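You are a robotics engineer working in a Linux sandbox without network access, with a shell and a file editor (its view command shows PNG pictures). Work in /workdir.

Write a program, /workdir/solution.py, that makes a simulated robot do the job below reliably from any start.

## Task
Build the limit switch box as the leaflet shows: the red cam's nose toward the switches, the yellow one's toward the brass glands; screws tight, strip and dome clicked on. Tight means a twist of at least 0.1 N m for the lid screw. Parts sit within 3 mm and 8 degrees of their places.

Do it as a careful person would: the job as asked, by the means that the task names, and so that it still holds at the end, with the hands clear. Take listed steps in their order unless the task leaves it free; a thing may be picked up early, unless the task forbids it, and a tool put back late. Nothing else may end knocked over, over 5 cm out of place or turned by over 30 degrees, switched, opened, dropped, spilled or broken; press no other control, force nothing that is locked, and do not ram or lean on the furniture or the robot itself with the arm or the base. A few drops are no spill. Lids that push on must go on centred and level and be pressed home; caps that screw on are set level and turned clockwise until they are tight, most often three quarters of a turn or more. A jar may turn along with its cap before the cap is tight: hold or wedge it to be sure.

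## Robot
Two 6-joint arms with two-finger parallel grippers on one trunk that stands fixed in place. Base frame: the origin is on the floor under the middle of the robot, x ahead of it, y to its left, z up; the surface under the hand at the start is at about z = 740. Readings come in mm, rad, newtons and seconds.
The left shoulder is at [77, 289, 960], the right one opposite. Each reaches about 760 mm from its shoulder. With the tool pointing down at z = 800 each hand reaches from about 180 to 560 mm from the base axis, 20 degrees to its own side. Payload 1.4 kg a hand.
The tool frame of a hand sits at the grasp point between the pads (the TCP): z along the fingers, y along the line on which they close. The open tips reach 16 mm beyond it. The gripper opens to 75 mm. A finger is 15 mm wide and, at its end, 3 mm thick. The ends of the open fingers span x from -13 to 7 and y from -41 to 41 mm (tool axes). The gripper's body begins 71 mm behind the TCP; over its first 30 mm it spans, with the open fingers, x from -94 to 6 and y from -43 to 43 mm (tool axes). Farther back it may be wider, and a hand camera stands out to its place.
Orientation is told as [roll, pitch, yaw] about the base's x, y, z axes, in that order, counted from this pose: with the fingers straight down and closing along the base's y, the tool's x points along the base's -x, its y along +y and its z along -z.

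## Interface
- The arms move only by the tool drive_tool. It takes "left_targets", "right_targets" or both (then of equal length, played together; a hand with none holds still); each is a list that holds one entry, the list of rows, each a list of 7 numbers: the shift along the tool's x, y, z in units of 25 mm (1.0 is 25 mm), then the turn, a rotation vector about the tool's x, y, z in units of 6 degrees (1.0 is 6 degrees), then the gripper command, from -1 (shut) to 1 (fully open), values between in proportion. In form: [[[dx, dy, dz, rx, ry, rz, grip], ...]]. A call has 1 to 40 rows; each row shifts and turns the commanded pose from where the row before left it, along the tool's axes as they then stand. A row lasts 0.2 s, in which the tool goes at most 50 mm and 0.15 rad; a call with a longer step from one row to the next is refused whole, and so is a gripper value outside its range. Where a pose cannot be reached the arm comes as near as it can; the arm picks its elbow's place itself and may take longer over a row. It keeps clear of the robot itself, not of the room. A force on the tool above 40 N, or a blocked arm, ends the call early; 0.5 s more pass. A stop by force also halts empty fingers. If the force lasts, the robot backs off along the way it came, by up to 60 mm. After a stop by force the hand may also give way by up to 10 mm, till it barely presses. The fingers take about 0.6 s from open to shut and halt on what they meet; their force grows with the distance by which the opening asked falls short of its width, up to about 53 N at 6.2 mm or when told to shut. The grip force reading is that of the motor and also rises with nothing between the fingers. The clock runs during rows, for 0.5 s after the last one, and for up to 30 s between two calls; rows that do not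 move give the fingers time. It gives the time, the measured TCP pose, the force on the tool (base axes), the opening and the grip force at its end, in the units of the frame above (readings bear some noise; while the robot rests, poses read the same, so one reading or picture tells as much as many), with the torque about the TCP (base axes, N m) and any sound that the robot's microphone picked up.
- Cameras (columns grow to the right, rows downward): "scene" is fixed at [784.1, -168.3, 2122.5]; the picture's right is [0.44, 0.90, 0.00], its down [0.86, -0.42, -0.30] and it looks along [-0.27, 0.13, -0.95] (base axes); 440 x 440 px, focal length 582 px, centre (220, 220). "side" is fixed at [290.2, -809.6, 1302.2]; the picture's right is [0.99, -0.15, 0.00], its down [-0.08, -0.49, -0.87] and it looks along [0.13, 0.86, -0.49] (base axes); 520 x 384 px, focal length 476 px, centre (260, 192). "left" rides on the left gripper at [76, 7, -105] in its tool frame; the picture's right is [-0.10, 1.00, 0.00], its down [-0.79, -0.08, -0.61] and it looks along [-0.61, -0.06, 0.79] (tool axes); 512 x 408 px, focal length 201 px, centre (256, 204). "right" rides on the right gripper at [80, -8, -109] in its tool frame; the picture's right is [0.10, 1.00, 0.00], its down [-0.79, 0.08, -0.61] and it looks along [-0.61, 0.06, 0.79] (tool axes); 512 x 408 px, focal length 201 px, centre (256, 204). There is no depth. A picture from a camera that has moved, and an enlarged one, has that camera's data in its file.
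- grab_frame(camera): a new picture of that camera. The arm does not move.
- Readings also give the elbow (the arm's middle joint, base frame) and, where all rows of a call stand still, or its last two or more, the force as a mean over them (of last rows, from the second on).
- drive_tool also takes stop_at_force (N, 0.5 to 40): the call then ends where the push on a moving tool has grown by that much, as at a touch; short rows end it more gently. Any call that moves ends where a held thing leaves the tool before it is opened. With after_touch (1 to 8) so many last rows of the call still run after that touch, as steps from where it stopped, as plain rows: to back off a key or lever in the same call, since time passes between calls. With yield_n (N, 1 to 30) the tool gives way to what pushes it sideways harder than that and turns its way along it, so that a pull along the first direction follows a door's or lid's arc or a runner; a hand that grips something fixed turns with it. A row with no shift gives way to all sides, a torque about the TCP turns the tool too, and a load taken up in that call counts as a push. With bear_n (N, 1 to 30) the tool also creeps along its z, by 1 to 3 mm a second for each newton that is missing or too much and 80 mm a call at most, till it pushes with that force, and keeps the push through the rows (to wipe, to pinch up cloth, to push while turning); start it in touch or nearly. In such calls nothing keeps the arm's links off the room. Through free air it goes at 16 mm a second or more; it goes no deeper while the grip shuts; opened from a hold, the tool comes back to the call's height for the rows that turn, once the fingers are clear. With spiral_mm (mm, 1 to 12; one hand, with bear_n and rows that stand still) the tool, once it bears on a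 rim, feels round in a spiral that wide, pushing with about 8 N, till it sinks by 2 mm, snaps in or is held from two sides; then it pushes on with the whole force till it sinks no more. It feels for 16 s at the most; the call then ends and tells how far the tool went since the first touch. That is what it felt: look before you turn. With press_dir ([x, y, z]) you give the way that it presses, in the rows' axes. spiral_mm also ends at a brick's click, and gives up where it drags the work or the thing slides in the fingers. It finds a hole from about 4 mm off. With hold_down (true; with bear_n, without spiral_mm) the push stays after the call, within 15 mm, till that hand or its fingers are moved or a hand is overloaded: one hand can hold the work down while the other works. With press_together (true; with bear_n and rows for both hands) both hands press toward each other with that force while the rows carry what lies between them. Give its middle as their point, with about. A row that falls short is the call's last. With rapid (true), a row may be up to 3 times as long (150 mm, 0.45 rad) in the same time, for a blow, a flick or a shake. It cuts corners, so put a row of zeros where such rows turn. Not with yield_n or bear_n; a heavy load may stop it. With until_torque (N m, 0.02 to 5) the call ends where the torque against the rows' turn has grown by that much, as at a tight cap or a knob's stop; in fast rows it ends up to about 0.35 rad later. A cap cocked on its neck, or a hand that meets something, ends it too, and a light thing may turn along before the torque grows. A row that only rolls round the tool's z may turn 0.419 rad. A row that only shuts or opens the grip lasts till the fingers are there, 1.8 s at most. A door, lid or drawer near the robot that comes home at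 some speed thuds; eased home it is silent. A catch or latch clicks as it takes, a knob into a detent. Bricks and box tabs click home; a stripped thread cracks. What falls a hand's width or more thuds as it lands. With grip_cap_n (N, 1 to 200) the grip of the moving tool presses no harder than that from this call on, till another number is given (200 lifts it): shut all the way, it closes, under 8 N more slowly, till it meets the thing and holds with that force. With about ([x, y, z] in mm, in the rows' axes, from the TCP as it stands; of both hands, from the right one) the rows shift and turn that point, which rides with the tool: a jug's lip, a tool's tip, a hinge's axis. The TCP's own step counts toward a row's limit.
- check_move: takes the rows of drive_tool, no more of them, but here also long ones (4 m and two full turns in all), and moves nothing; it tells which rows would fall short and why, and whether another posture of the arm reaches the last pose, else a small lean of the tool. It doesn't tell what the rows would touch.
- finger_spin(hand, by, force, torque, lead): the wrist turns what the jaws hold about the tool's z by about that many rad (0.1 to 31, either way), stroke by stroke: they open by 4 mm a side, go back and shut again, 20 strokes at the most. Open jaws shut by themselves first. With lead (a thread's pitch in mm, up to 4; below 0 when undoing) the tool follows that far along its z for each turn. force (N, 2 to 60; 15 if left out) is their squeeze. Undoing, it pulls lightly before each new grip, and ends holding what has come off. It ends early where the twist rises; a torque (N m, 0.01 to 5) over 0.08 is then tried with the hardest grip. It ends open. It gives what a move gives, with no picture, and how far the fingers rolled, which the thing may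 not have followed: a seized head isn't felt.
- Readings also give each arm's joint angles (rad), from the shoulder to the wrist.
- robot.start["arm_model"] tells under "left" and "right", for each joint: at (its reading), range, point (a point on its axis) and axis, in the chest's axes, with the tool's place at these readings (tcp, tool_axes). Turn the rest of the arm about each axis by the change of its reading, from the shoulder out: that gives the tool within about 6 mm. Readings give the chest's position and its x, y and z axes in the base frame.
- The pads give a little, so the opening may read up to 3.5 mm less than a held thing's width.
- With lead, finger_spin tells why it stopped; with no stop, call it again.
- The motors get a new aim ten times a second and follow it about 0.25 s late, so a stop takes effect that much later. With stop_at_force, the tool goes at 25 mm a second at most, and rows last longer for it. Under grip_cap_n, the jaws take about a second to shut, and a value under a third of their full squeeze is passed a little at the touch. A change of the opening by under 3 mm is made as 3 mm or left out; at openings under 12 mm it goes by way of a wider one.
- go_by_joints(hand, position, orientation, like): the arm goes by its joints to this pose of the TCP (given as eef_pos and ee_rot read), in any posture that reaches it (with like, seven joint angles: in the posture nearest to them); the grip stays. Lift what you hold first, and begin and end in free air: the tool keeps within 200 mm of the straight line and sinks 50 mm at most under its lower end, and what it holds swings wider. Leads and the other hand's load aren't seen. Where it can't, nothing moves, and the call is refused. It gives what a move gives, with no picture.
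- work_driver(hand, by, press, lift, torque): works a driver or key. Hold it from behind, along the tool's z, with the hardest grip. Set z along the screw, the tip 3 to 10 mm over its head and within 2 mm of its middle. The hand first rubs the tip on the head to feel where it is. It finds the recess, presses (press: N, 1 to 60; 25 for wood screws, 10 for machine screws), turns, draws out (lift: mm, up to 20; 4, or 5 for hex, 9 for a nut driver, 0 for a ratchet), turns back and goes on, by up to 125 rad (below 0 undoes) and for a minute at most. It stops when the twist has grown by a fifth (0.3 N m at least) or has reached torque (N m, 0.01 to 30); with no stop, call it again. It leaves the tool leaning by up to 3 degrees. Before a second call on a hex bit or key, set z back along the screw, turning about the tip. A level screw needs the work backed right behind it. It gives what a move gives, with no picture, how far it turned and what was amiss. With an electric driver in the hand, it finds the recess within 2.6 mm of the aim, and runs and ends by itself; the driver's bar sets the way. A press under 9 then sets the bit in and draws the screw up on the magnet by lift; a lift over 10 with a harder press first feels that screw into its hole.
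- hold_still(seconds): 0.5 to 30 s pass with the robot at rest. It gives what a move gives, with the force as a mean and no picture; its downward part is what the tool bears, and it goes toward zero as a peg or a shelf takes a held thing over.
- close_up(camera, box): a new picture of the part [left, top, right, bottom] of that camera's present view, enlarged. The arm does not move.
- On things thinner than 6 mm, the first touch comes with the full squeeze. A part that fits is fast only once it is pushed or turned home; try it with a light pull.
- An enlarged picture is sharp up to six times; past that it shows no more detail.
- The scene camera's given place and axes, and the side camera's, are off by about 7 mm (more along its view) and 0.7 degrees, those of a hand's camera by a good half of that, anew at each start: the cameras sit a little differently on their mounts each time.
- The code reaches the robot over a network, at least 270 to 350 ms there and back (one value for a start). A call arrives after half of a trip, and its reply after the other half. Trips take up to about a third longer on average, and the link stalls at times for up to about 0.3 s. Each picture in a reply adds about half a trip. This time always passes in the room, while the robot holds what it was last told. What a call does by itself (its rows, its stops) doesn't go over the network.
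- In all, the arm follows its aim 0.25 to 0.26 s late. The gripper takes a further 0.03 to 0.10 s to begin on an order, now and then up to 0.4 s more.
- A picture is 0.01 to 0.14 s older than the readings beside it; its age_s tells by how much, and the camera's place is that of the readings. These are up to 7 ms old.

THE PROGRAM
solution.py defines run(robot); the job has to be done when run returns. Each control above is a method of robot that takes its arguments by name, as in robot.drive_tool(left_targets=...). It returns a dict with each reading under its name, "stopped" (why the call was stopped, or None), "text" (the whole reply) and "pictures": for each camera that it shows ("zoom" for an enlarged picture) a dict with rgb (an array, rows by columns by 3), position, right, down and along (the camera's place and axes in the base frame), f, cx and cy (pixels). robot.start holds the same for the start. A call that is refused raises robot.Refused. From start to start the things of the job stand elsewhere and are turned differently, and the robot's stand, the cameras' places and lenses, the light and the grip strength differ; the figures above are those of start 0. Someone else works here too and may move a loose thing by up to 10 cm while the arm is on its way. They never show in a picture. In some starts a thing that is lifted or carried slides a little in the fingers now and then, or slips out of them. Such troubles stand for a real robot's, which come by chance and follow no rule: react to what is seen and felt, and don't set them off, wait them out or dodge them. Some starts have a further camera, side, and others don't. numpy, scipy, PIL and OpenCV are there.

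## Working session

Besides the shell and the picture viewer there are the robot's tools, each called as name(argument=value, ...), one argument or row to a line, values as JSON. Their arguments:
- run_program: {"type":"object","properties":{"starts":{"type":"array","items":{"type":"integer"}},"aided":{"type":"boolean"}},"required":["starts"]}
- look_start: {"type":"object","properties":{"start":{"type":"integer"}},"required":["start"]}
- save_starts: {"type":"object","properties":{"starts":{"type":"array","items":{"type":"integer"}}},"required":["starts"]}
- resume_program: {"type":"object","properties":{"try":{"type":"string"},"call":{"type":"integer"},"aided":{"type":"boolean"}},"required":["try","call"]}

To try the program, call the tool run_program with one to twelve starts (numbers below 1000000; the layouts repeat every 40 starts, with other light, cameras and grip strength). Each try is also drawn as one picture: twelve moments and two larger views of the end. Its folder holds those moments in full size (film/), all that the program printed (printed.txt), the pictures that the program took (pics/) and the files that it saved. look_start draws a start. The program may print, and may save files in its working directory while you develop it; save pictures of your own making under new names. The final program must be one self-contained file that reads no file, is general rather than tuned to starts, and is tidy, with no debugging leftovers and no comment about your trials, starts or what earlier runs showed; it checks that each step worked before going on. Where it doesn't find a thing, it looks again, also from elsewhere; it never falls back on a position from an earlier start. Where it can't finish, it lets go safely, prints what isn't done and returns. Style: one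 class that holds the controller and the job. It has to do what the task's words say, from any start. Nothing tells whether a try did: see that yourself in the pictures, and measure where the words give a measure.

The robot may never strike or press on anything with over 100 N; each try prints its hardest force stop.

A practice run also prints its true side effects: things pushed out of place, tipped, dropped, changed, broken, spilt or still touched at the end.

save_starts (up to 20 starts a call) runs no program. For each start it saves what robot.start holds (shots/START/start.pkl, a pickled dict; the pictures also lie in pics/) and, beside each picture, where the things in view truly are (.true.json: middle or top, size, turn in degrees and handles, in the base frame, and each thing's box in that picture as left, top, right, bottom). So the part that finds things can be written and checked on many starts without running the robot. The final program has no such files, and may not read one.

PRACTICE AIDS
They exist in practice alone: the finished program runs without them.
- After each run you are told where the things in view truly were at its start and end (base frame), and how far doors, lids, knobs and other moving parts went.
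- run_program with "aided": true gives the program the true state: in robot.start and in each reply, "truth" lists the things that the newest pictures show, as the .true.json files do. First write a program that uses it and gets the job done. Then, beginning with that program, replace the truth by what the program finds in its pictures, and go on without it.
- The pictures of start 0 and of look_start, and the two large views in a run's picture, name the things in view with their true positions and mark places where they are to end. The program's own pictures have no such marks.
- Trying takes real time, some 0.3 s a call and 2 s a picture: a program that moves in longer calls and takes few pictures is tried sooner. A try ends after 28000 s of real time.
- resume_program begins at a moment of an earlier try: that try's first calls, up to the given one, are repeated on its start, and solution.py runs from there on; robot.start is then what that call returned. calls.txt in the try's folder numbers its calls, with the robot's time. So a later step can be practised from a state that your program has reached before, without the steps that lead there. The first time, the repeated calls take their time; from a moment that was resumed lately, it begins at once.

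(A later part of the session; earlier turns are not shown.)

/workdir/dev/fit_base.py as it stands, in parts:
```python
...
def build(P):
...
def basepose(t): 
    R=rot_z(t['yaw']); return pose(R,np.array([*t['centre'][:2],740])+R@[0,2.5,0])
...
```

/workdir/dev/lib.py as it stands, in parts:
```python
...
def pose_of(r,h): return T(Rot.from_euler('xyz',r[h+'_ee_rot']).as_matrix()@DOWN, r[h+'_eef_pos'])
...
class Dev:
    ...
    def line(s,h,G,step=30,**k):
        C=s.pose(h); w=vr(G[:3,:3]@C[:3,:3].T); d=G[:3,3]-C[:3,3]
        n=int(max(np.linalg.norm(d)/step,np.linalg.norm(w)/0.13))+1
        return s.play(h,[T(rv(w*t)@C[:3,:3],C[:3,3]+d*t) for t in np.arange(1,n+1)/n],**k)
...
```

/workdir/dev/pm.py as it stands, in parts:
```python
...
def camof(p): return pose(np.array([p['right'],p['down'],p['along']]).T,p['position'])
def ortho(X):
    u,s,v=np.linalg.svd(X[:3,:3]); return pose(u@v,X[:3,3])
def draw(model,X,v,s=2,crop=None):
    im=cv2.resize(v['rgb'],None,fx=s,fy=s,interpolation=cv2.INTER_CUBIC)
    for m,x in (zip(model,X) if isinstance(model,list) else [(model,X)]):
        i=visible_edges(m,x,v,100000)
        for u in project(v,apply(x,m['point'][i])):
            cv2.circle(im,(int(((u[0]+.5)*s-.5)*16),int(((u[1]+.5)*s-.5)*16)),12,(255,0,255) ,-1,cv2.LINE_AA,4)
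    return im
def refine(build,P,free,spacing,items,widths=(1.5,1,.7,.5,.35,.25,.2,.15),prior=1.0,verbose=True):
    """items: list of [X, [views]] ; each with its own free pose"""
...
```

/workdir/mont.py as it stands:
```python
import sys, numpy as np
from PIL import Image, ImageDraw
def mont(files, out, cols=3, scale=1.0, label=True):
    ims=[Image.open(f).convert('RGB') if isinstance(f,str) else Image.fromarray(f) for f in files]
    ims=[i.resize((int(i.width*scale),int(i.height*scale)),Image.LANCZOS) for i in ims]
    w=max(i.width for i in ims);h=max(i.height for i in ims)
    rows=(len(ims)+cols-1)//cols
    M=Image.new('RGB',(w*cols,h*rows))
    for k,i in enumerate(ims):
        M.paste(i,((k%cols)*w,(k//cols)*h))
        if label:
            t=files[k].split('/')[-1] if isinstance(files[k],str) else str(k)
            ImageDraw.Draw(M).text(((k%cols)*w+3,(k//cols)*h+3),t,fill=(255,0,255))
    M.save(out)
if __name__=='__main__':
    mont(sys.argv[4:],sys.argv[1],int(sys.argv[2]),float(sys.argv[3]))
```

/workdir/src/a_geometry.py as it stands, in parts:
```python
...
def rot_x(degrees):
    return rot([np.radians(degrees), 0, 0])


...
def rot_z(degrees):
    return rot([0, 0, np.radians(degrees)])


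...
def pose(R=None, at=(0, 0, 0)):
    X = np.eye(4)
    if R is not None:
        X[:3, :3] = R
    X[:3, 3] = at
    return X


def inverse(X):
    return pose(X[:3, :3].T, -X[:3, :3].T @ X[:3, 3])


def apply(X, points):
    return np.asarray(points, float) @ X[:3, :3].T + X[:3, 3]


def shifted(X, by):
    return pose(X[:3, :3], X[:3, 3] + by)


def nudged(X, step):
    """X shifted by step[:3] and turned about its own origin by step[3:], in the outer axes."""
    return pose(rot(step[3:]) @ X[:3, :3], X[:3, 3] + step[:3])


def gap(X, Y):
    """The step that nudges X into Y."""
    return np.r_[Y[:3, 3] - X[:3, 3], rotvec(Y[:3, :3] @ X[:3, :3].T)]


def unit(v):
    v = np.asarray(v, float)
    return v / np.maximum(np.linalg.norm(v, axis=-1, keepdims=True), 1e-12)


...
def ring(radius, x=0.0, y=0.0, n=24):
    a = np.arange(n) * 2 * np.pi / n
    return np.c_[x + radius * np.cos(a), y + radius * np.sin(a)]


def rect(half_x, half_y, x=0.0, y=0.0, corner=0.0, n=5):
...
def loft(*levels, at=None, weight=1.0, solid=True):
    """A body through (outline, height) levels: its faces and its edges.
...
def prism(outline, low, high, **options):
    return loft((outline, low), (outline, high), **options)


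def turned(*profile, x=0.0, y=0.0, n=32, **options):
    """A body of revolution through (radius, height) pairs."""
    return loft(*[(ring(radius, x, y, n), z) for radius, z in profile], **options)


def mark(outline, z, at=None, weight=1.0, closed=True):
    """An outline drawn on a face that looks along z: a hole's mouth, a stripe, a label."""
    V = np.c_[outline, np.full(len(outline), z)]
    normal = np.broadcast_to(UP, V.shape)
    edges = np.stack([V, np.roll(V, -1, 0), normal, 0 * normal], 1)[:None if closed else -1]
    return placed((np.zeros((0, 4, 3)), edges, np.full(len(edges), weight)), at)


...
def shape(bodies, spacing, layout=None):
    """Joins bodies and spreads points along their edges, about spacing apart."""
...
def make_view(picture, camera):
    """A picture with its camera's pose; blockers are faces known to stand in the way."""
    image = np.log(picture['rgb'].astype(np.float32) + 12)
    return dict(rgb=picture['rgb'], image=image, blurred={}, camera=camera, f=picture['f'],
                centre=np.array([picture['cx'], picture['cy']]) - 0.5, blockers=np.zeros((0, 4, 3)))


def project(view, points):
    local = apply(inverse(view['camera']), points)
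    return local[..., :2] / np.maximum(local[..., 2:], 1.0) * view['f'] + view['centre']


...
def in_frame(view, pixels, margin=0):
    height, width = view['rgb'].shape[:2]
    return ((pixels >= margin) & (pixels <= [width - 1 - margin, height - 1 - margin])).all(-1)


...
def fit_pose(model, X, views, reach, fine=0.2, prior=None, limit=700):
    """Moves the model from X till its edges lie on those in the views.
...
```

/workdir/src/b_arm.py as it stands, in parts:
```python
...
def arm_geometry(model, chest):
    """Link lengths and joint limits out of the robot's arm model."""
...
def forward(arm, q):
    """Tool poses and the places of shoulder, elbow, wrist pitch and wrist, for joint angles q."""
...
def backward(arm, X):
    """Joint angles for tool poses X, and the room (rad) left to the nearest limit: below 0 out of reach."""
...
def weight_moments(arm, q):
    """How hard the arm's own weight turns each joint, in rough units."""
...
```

View /tmp/a.png

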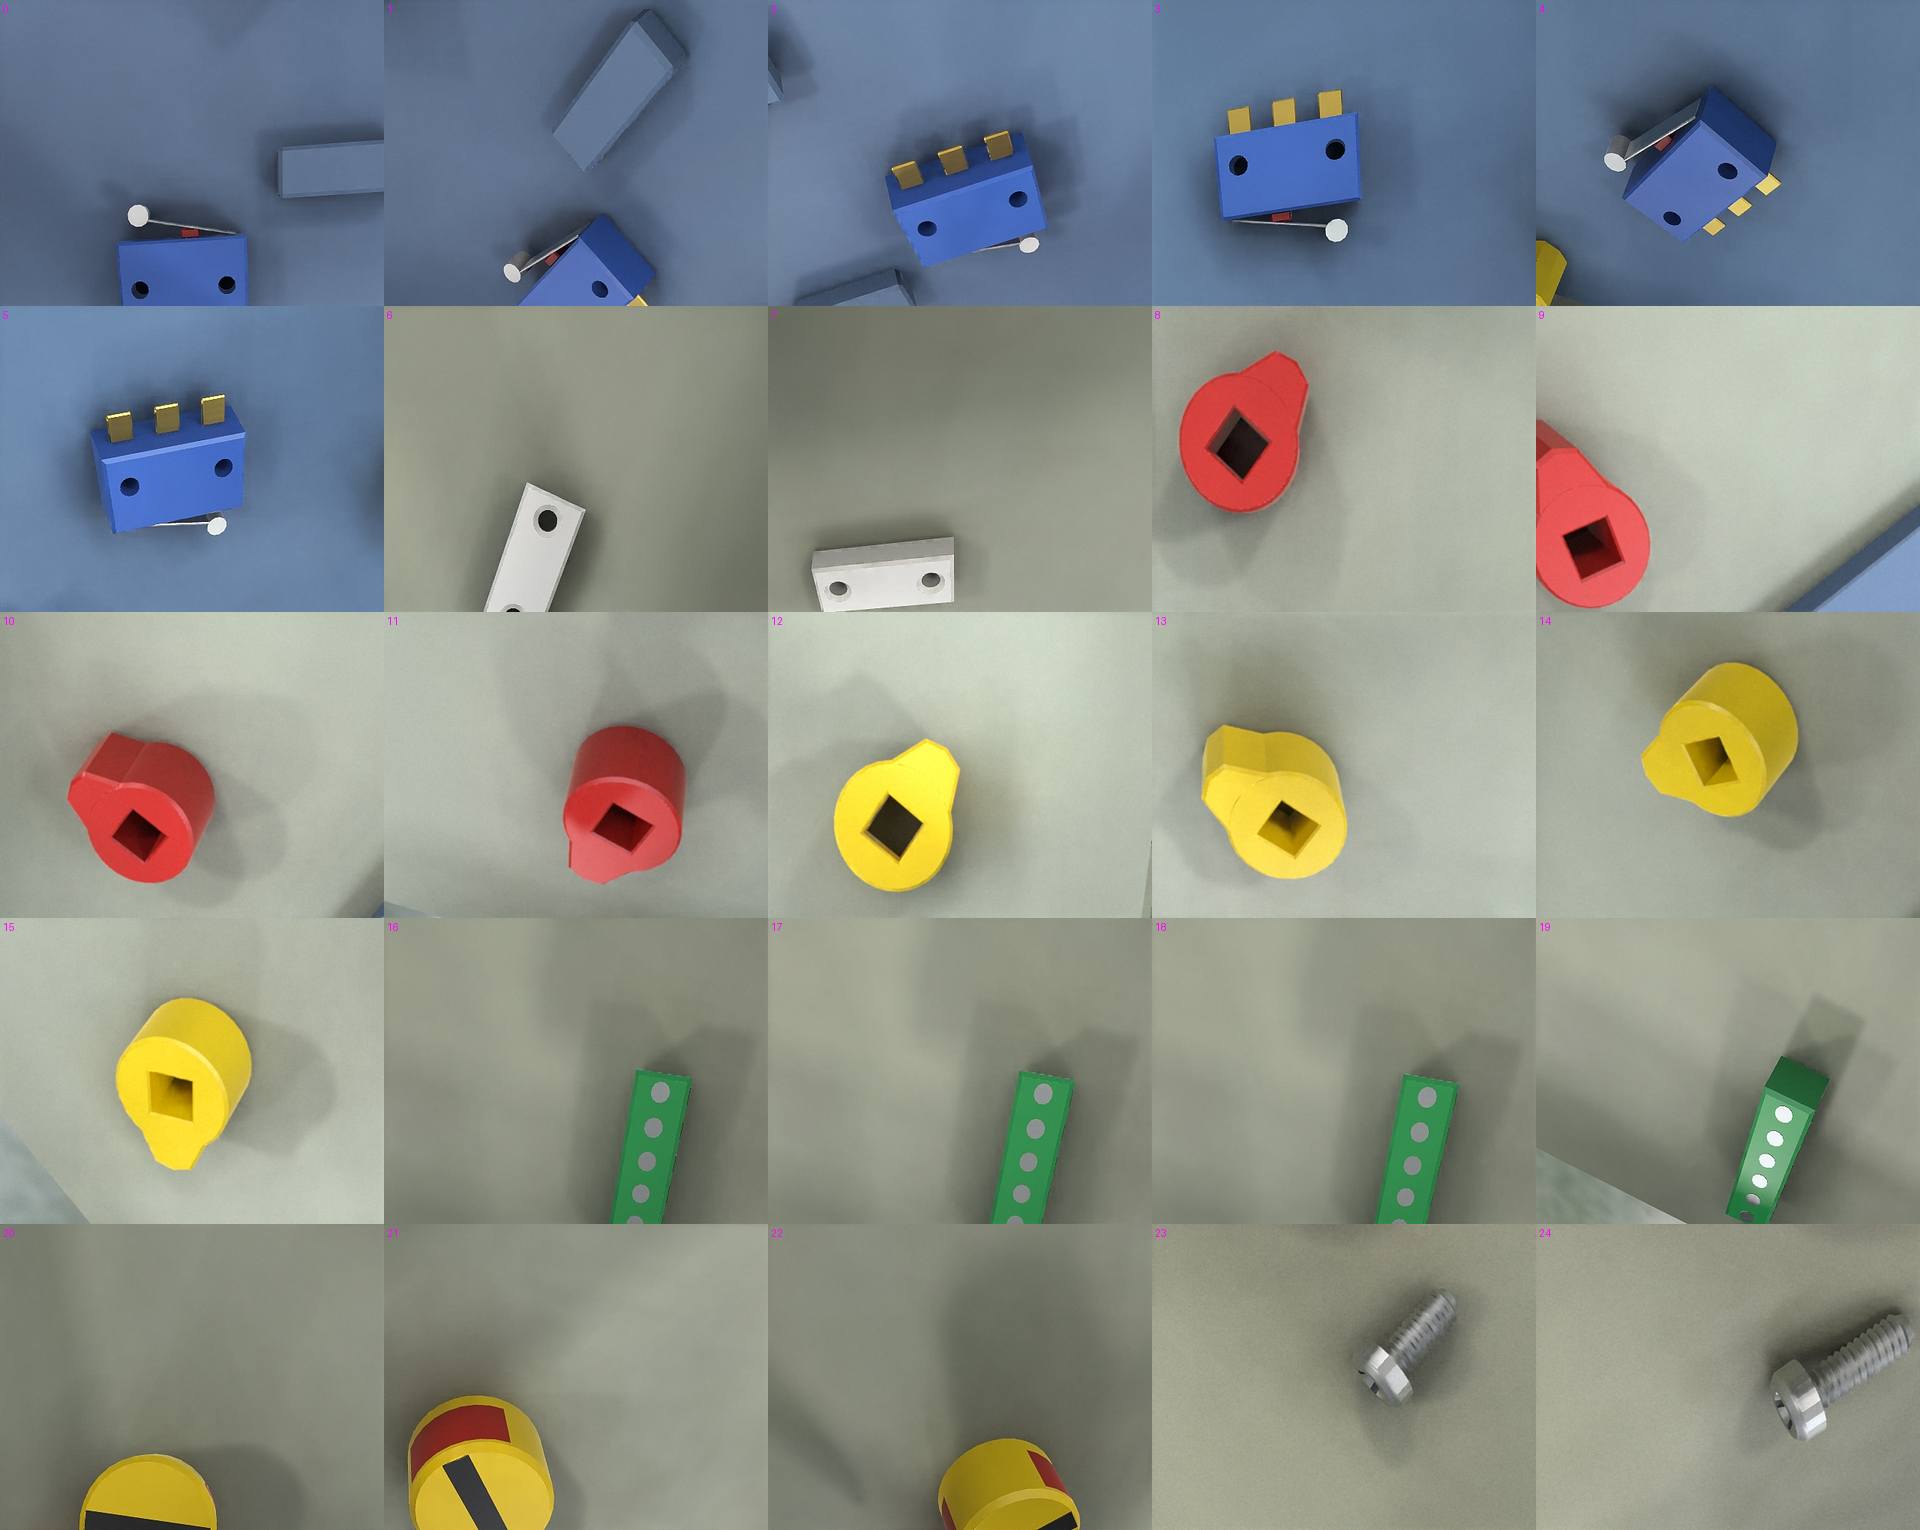

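```bash
cd /workdir/dev; export OMP_NUM_THREADS=1 OPENBLAS_NUM_THREADS=1; cat > kin3.py <<'EOF'
from fit_base import *
Q=pickle.load(open('base_P2.pkl','rb'))
for k in 'b0 b1 l1 floor e0 ez padz pinz bushz shz top pz gz'.split(): Q[k]+=3
Q.update(fz=3,top=113,shz=109,pz=39)
M=shape(build(Q),1.5); items=[]
for run in ('006_start7','006_start35','008_start29','008_start5','008_start22'):
    S,st=pickle.load(open(f'/workdir/runs/{run}/shots.pkl','rb'))
    X=basepose([t for t in st['truth'] if t['name']=='switch box base'][0]); last={}
    for n,p in enumerate(S):
        if p['tag'] not in('base','pins') or p['cam'] not in('left','right'): continue
        v=make_view(p,ortho(camof(p))); v['p']=p; v['run']=run; v['st']=st; v['n']=n
        best=None
        for d in [(0,0)]+[(a,b) for a in(-18,-9,0,9,18) for b in(-18,-9,0,9,18)]:
            X0=shifted(X,v['camera'][:3,:3]@[d[0],d[1],0.])
            if best is None and p['cam'] in last: X0=v['camera']@last[p['cam']]@inverse(v['camera'])@X
            Y,s,H=fit_pose(M,X0,[v],7,.6,limit=200)
            if best is None or s>best[1]: best=(Y,s)
            if s>.58: break
        if best[1]>.5:
            items.append([best[0],[v]]); last[p['cam']]=inverse(v['camera'])@best[0]@inverse(X)@v['camera']
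    print(run,len(items))
Q=refine(build,Q,[k for k in Q if k not in('e1','top')],1.5,items,widths=(1,.7,.5,.35,.25,.2))
pickle.dump(Q,open('base_P3.pkl','wb'))
M=shape(build(Q),1.5)
pickle.dump([dict(run=v['run'],cam=v['p']['cam'],read=v['p']['read'],C=v['camera'],X=X,st=v['st'],n=v['n'],fit=fit_pose(M,X,[v],.5,.2)) for X,(v,) in items],open('/tmp/kin.pkl','wb'))
pins=[i for i in items if i[1][0]['p']['tag']=='pins']
mont([draw(M,i[0],i[1][0],1.8)[:,:] for i in pins[:4:2]]+[cv2.resize(i[1][0]['rgb'],None,fx=1.8,fy=1.8,interpolation=cv2.INTER_CUBIC) for i in pins[:4:2]],'/tmp/a.png',2,1)
EOF
time python3 kin3.py
```

```text
006_start7 52
006_start35 103
008_start29 117
008_start5 130
008_start22 151
{'fx': 69.97, 'fy': 39.51, 'fz': 3.57, 'fr': 4.53, 'bx': 62.12, 'by': 44.11, 'br': 12.26, 'b0': 31.09, 'b1': 47.72, 'lx': 57.3, 'ly': 39.32, 'lr': 8.2, 'l1': 52.32, 'ix': 54.95, 'iy': 36.9, 'ir': 5.61, 'floor': 35.84, 'e1': 87.5, 'ey': 10.89, 'er': 5.18, 'e0': 36.02, 'ez': 47.09, 'hx': 78.07, 'hr': 2.86, 'padx': -32.99, 'padw': 9.57, 'pady': 15.79, 'padz': 38.91, 'pinx': -35.01, 'piny': 9.53, 'pinr': 1.43, 'pinz': 70.05, 'bushr': 9.01, 'bushz': 39.54, 'sh': 4.03, 'shz': 109.45, 'sht': 2.84, 'top': 113.0, 'px': 35.35, 'pw': 11.25, 'py': 27.56, 'pz': 38.82, 'piw': 8.13, 'piy': 24.93, 'gx': 24.01, 'gz': 38.58, 'gr': 6.51, 'gy': 49.08}
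real	1m11.349s
user	1m9.587s
sys	0m1.703s
```

View /tmp/a.png

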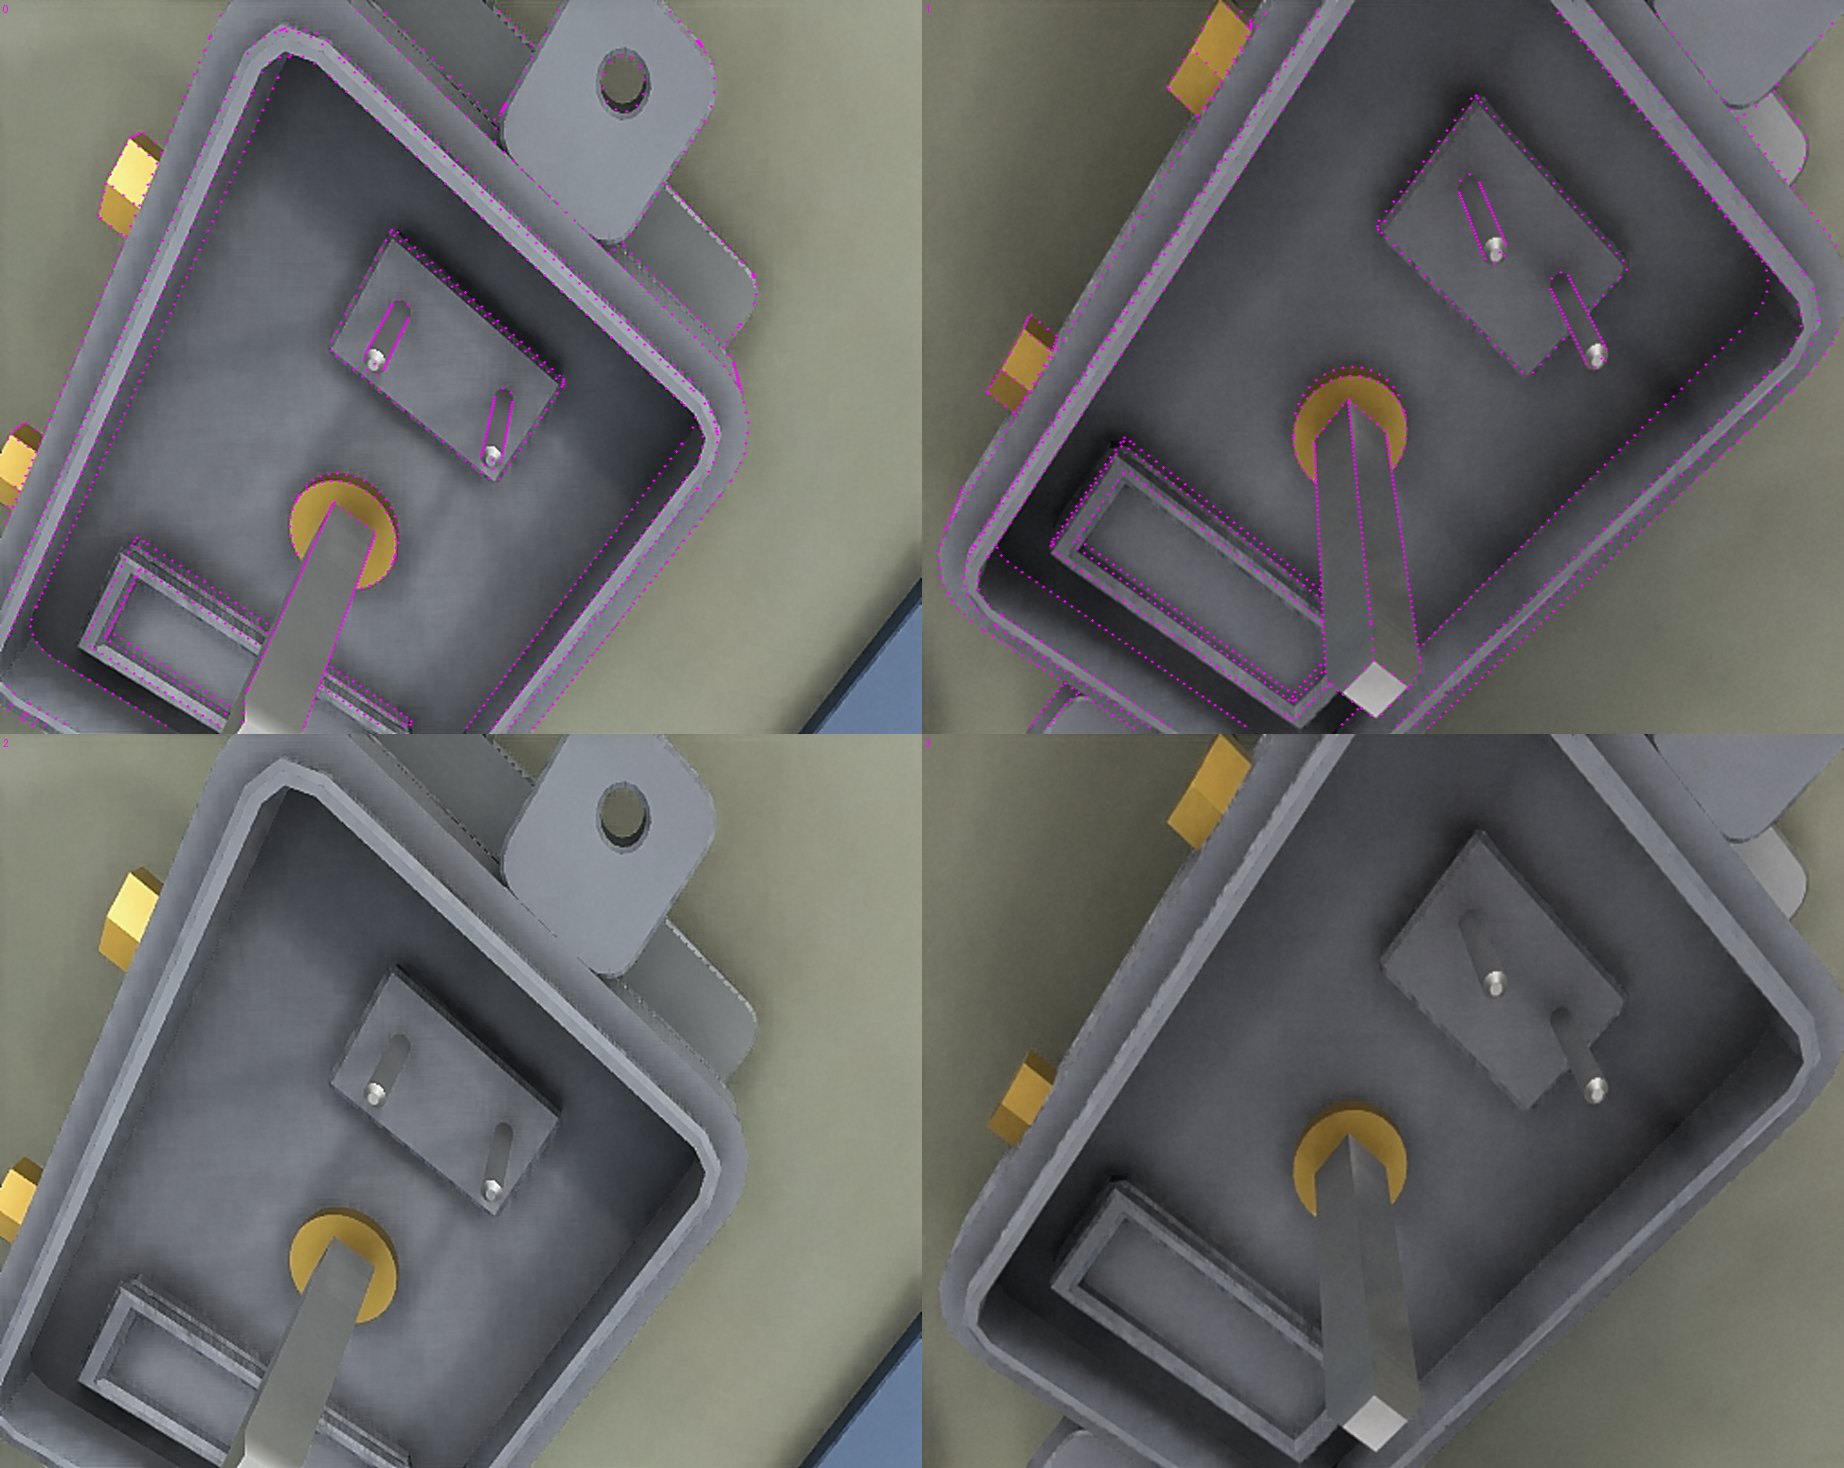

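```bash
cd /workdir/dev; export OMP_NUM_THREADS=1 OPENBLAS_NUM_THREADS=1; cat >> pm.py <<'EOF'
def section(items,curve,ur,vr,ts,M=None,s=12,name=''):
    """edge evidence in the (u,v) section; curve(u,v,t)->xyz in the object's frame"""
    u=np.arange(ur[0]*s,ur[1]*s)/s; v=np.arange(vr[1]*s,vr[0]*s,-1)/s
    U,V=np.meshgrid(u[::2],v[::2]); acc=np.zeros(U.shape); cnt=np.zeros(U.shape)+1e-3
    for it in items:
        X=it[0]
        for w in it[1]:
            g=cv2.GaussianBlur(w['image'].mean(2),(0,0),.6); gx=cv2.Sobel(g,cv2.CV_32F,1,0)/8; gy=cv2.Sobel(g,cv2.CV_32F,0,1)/8
            tot=0; n=0
            for t in ts:
                p=project(w,apply(X,np.stack(curve(U,V,t+0*U),-1))); q=project(w,apply(X,np.stack(curve(U,V,t+.01+0*U),-1)))
                d=unit(q-p); m=p.astype(np.float32); ok=in_frame(w,p,2)
                tot=tot+ok*(cv2.remap(gx,m,None,1)*-d[...,1]+cv2.remap(gy,m,None,1)*d[...,0]); n=n+ok
            a=np.abs(tot)/np.maximum(n,1); acc+=a/(a+.03)*(n>0); cnt+=n>0
    a=acc/cnt; a=(a-a.min())/(a.max()-a.min()); im=cv2.resize((a**1.5*255).astype(np.uint8),(len(u),len(v)),interpolation=cv2.INTER_CUBIC); im=np.dstack([im]*3); o=im.copy()
    for g in range(int(np.ceil(ur[0]/2))*2,int(ur[1]),2):
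        c=int((g-ur[0])*s); cv2.line(o,(c,0),(c,len(v)),(0,120,255),1)
        if g%4==0:
            for z in(im,o): cv2.putText(z,str(g),(c+1,len(v)-3),0,.35,(255,255,0))
    for g in range(int(np.ceil(vr[0]/2))*2,int(vr[1]),2):
        r=int((vr[1]-g)*s); cv2.line(o,(0,r),(len(u),r),(0,120,255),1)
        if g%4==0:
            for z in(im,o): cv2.putText(z,str(g),(0,r-1),0,.35,(255,255,0))
    im=cv2.addWeighted(im,.75,o,.25,0); cv2.putText(im,name,(40,12),0,.45,(0,255,0)); return im
def loaditems():
    D=pickle.load(open('/tmp/kin.pkl','rb')); items=[]; cache={}
    for x in D:
        if x['run'] not in cache: cache={x['run']:pickle.load(open(f"/workdir/runs/{x['run']}/shots.pkl",'rb'))[0]}
        p=cache[x['run']][x['n']]; v=make_view(p,x['C']); v['x']=x; items.append([x['X'],[v]])
    return items
EOF
cp /tmp/kin.pkl kin.pkl; sed -i 's#/tmp/kin.pkl#/workdir/dev/kin.pkl#' pm.py
python3 - <<'EOF'
from pm import *
items=[i for i in loaditems() if i[1][0]['x']['fit'][1]>.5]; print(len(items))
items=items[::2]
ims=[section(items,lambda u,v,t:(u,t,v),(20,64),(26,56),np.linspace(-20,20,5),s=14,name='x section pocket'),
section(items,lambda u,v,t:(t,u,v),(18,52),(26,56),np.linspace(31,41,4),s=14,name='y section pocket'),
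section(items,lambda u,v,t:(t,u,v),(-52,-18),(26,56),np.linspace(31,41,4),s=14,name='-y section pocket'),
section(items,lambda u,v,t:(u,t,v),(-64,-20),(26,56),np.array([-14,-13,13,14.]),s=14,name='pad'),
section(items,lambda u,v,t:(u,t,v),(56,92),(26,56),np.linspace(-5,5,4),s=14,name='ear'),
section(items,lambda u,v,t:(t,u,v),(26,52),(-6,24),np.linspace(-50,50,6),s=14,name='foot')]
mont(ims,'/tmp/a.png',3,1,False)
EOF
```

```text
140
```

View /tmp/a.png

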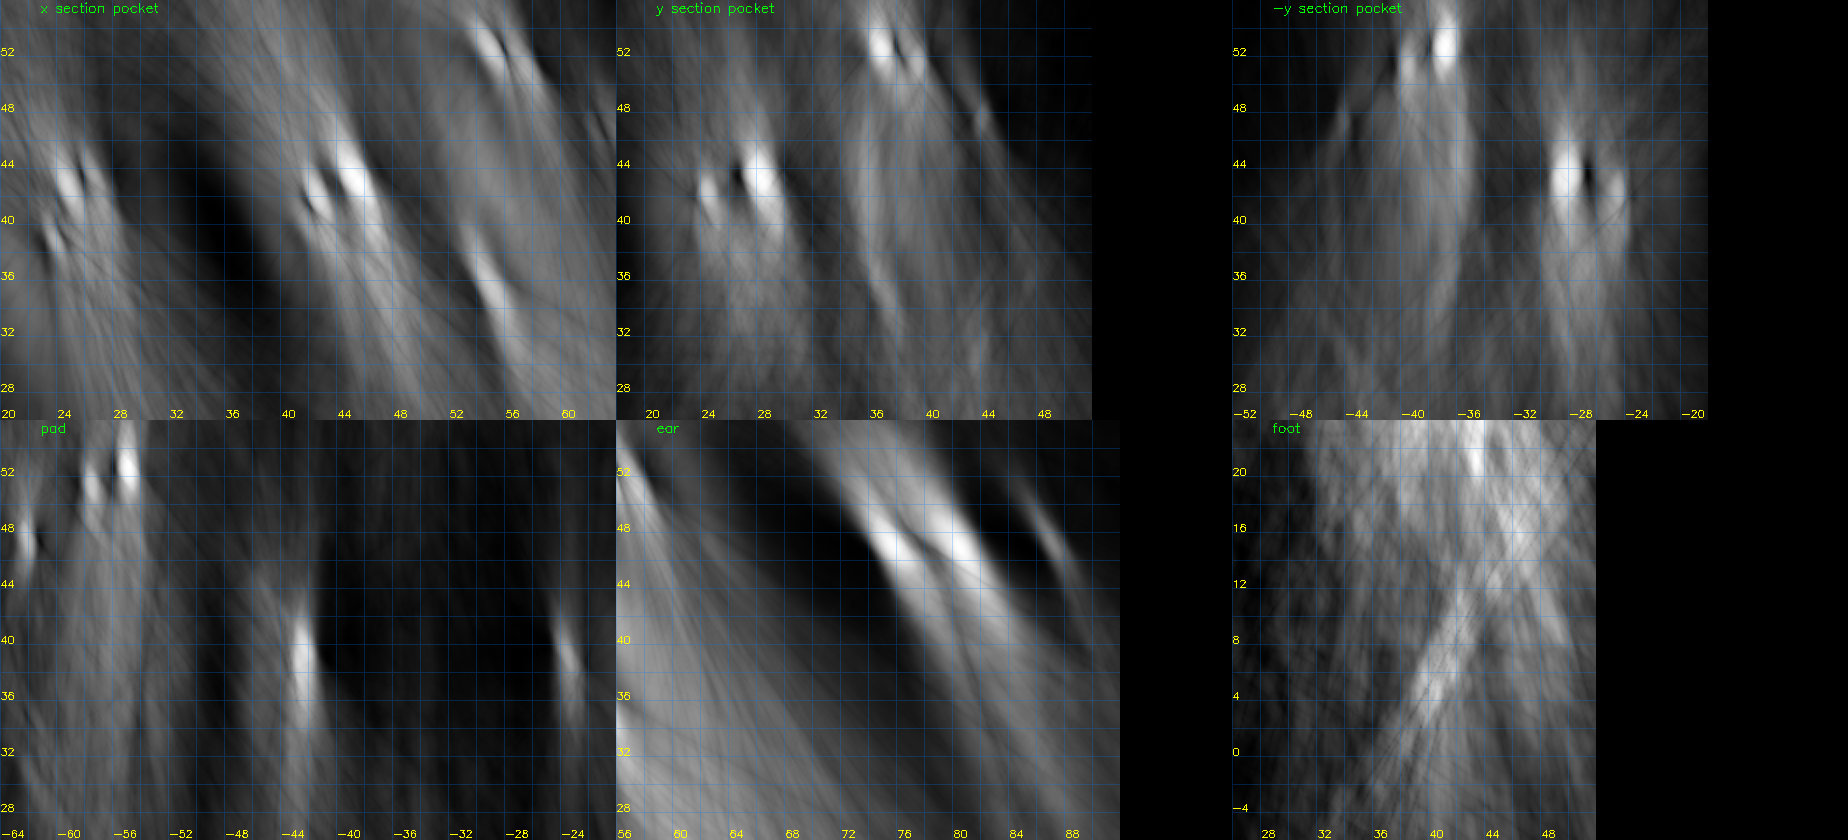

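```bash
cd /workdir/dev; export OMP_NUM_THREADS=1 OPENBLAS_NUM_THREADS=1; cat > fit_base2.py <<'EOF'
from pm import *
P=pickle.load(open('/workdir/dev/base_P3.pkl','rb'))
P.update(l0=51,l1=53,lx=57.5,ly=39.5,ltx=56,lty=38,px=35,pw=10.5,py=28,pz=43.5,piw=7.4,piy=24.4,piz=42,ptw=9,pty=26,b1=47.5,fz=3)
def build(P):
    globals().update(P)
    b=[prism(rect(fx,fy,corner=fr),0.5,fz,weight=.5),
       loft((rect(bx,by,corner=br),b0),(rect(bx,by,corner=br),b1),(rect(lx,ly,corner=lr,n=5),b1),(rect(lx,ly,corner=lr),l0),(rect(ltx,lty,corner=lr-1.4),l1),(rect(ix,iy,corner=ir),l1),(rect(ix,iy,corner=ir),floor)),
       prism(rect(padw,pady,padx),floor,padz), turned((bushr,floor),(bushr,bushz)),
       loft((rect(sh,sh),bushz),(rect(sh,sh),shz),(rect(sht,sht),top)),
       loft((rect(pw,py,px),floor),(rect(pw,py,px),pz),(rect(ptw,pty,px),pz),(rect(piw,piy,px),piz),(rect(piw,piy,px),39))]
    for s in(-1,1):
        b+=[prism(rect((e1-62)/2,ey,s*(e1+62)/2,corner=er),e0,ez),mark(ring(hr,s*hx),ez),
            turned((pinr,padz),(pinr,pinz-1.5),(pinr-.8,pinz),x=pinx,y=s*piny,n=12),
            prism(ring(gr,n=6)@rot_z(30)[:2,:2],by,gy,at=pose(rot_x(90),[s*gx,0,gz]))]
    return b
if __name__=='__main__':
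    items=[i for i in loaditems() if i[1][0]['x']['fit'][1]>.45]
    Q=refine(build,P,[k for k in P if k not in('hx','top')],1.5,items,widths=(.7,.5,.35,.25,.2))
    pickle.dump(Q,open('base_P4.pkl','wb')); M=shape(build(Q),1.5); D=[]
    for X,(v,) in items:
        x=v['x']; x['fit']=fit_pose(M,X,[v],.6,.2); x['X']=x['fit'][0]; D.append(x)
    print(np.mean([x['fit'][1] for x in D]))
    pickle.dump(D,open('kin.pkl','wb'))
EOF
python3 fit_base2.py; cat > kin4.py <<'EOF'
from pm import *
from lib2 import *
from scipy.optimize import least_squares
np.set_printoptions(precision=2,suppress=True,linewidth=190)
D=pickle.load(open('/workdir/dev/kin.pkl','rb'))
K=np.array([1,1,1,1/57.3,1/57.3,1/57.3])
def prep(run,h):
    d=[x for x in D if x['run']==run and x['cam']==h and x['fit'][1]>.5]
    st=d[0]['st']; A=arm_geometry(st['arm_model'][h],np.array(st['chest position']))
    mounts=[inverse(lib.pose_of(x['read'],h))@x['C'] for x in d]
    mount=nudged(mounts[0],np.mean([gap(mounts[0],m) for m in mounts],0))
    t=[t for t in st['truth'] if t['name']=='switch box base'][0]
    R=rot_z(t['yaw']); B=pose(R,np.array([*t['centre'][:2],740])+R@[0,2.5,0])
    q=np.array([backward(A,x['C']@inverse(mount))[0] for x in d])
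    return d,A,mount,B,q,np.array([inverse(x['C'])@x['X'] for x in d])
def solve(run,h,mode,prior_c=np.zeros(6)):
    d,A,mount,B,q,obs=prep(run,h); g=weight_moments(A,q)
    def res(p):
        C=forward(A,q+np.radians(p[:6]+(prior_c+mode*p[6:12])*g))[0]@nudged(mount,p[12:18]*K)
        O=nudged(B,[p[18],p[19],p[20],0,0,p[21]/57.3])@pose(at=[0,0,50])
        r=np.array([gap(O,c@o@pose(at=[0,0,50])) for c,o in zip(C,obs)])*[1,1,1,57.3*3,57.3*3,57.3*3]
        return np.r_[r.ravel(),p[:6]/10,p[6:12]/2,p[12:15]/10,p[15:18]/1,p[18:22]*[1,1,3,1]]
    s=least_squares(res,np.zeros(22),loss='soft_l1',f_scale=.7); r=s.fun[:6*len(d)].reshape(-1,6)
    return s.x,r,(d,A,mount,B,q,obs)
if __name__=='__main__':
  for run in sorted({x['run'] for x in D}):
    for h in('left','right'):
        for mode in (0,1):
            x,r,_=solve(run,h,mode)
            print(run[4:],h[0],len(r),'off',x[:6],'comp' ,x[7:12] if mode else '','mount',x[12:18],'rms',np.sqrt((r**2).mean(0))*[1,1,1,1/3,1/3,1/3])
EOF
python3 kin4.py
```

```text
{'fx': 70.06, 'fy': 39.96, 'fz': 3.5, 'fr': 5.3, 'bx': 62.14, 'by': 44.13, 'br': 12.26, 'b0': 31.04, 'b1': 47.62, 'lx': 57.46, 'ly': 39.41, 'lr': 8.38, 'l1': 52.57, 'ix': 54.95, 'iy': 36.92, 'ir': 5.63, 'floor': 35.71, 'e1': 87.49, 'ey': 10.94, 'er': 5.1, 'e0': 36.01, 'ez': 47.06, 'hx': 78.07, 'hr': 2.86, 'padx': -32.98, 'padw': 9.52, 'pady': 15.78, 'padz': 38.97, 'pinx': -35.02, 'piny': 9.53, 'pinr': 1.44, 'pinz': 69.7, 'bushr': 9.0, 'bushz': 39.52, 'sh': 4.04, 'shz': 109.23, 'sht': 2.83, 'top': 113.0, 'px': 34.97, 'pw': 10.4, 'py': 28.3, 'pz': 43.25, 'piw': 7.79, 'piy': 24.84, 'gx': 24.03, 'gz': 38.54, 'gr': 6.51, 'gy': 49.09, 'l0': 51.32, 'ltx': 55.32, 'lty': 37.23, 'piz': 41.86, 'ptw': 10.41, 'pty': 25.35}
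0.6753954953541413
start35 l 26 off [ 0.92 -0.07  0.09 -1.54 -1.69  1.38] comp  mount [ 3.91 -2.12 -7.2   0.23  0.48  0.04] rms [0.49 1.06 0.6  0.14 0.12 0.14]
start35 l 26 off [ 0.82 -1.46  0.81 -1.71 -1.73  1.32] comp [ 0.11 -0.01  0.28  0.42  1.03] mount [ 3.8  -2.2  -6.54  0.22  0.5   0.04] rms [0.51 1.02 0.46 0.12 0.14 0.14]
start35 r 24 off [-0.33  0.59  0.01  1.18 -1.31 -3.66] comp  mount [ 2.4   2.99  1.62  0.13  0.02 -0.03] rms [0.82 0.87 0.88 0.51 0.12 0.14]
start35 r 24 off [-0.34  0.56 -0.42  1.11 -1.28 -3.63] comp [ 0.03  0.03  0.66 -0.36 -0.29] mount [ 2.44  3.    1.44  0.13 -0.01 -0.03] rms [0.68 0.86 0.85 0.51 0.1  0.14]
start7 l 26 off [ 0.32 -0.05  0.48 -0.15 -0.06  2.02] comp  mount [ 0.6  -1.28 -4.68  0.19  0.19  0.01] rms [0.66 0.76 0.92 0.16 0.13 0.13]
start7 l 26 off [ 0.31 -0.72  0.13 -0.23 -0.07  2.02] comp [0.06 0.12 0.32 0.11 0.54] mount [ 0.53 -1.28 -4.31  0.18  0.19  0.01] rms [0.59 0.76 0.88 0.16 0.14 0.13]
start7 r 25 off [ 0.01  0.16  0.45 -0.15 -0.84 -1.28] comp  mount [ 4.17 -1.8  -2.94  0.17  0.14  0.05] rms [0.78 0.85 0.79 0.13 0.13 0.13]
start7 r 25 off [ 0.   -0.41 -0.04 -0.22 -0.83 -1.28] comp [ 0.06  0.13  0.06 -0.12 -0.01] mount [ 4.13 -1.8  -3.05  0.17  0.13  0.05] rms [0.78 0.84 0.74 0.14 0.13 0.13]
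start22 l 12 off [-0.39  0.43  0.09  0.8   1.6  -1.93] comp  mount [-0.42  3.44 -3.18  0.01 -0.03 -0.05] rms [0.86 0.8  0.88 0.15 0.15 0.22]
start22 l 12 off [-0.12  1.48 -1.22  1.    1.46 -2.06] comp [-0.05  0.07  0.28 -0.66 -0.09] mount [-0.43  3.33 -3.47  0.03 -0.04 -0.05] rms [0.9  0.76 0.73 0.24 0.14 0.21]
start22 r 8 off [-0.13  2.93 -5.21  5.43 -1.91  3.05] comp  mount [ 4.99 -1.56  6.71  0.27  0.21  0.  ] rms [1.93 0.83 0.88 0.47 0.17 0.12]
start22 r 8 off [-0.16  4.37 -5.9   5.57 -1.7   3.17] comp [-0.12 -0.03  1.17  0.25  0.27] mount [ 5.13 -1.86  8.07  0.29  0.01  0.01] rms [1.49 0.47 0.62 0.56 0.12 0.11]
start29 l 6 off [ 0.74  2.32 -3.8   5.76  0.07 -1.68] comp  mount [13.17  4.4   0.02  0.65 -0.02 -0.06] rms [1.25 2.21 1.57 0.29 0.17 0.08]
start29 l 6 off [ 1.1   5.89 -2.06  5.93 -0.22 -1.67] comp [-0.27 -0.81  1.74 -2.09  0.17] mount [13.04  3.81 -2.92  0.42  0.06 -0.05] rms [0.65 2.13 1.23 0.38 0.23 0.09]
start29 r 5 off [-0.79  0.67 -0.29  2.54  0.53  0.99] comp  mount [-2.84 -1.89  3.62  0.05  0.1   0.03] rms [0.62 0.21 0.26 0.12 0.08 0.06]
start29 r 5 off [-0.79  0.21 -0.77  2.26  0.52  1.03] comp [ 0.06  0.06  0.76 -0.22  0.  ] mount [-2.55 -1.81  4.31 -0.04  0.03  0.03] rms [0.35 0.19 0.3  0.08 0.03 0.06]Traceback (most recent call last):
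  File "/workdir/dev/kin4.py", line 29, in <module>
    x,r,_=solve(run,h,mode)
          ~~~~~^^^^^^^^^^^^
  File "/workdir/dev/kin4.py", line 17, in solve
    d,A,mount,B,q,obs=prep(run,h); g=weight_moments(A,q)
                      ~~~~^^^^^^^
  File "/workdir/dev/kin4.py", line 9, in prep
    st=d[0]['st']; A=arm_geometry(st['arm_model'][h],np.array(st['chest position']))
       ~^^^
IndexError: list index out of range
```

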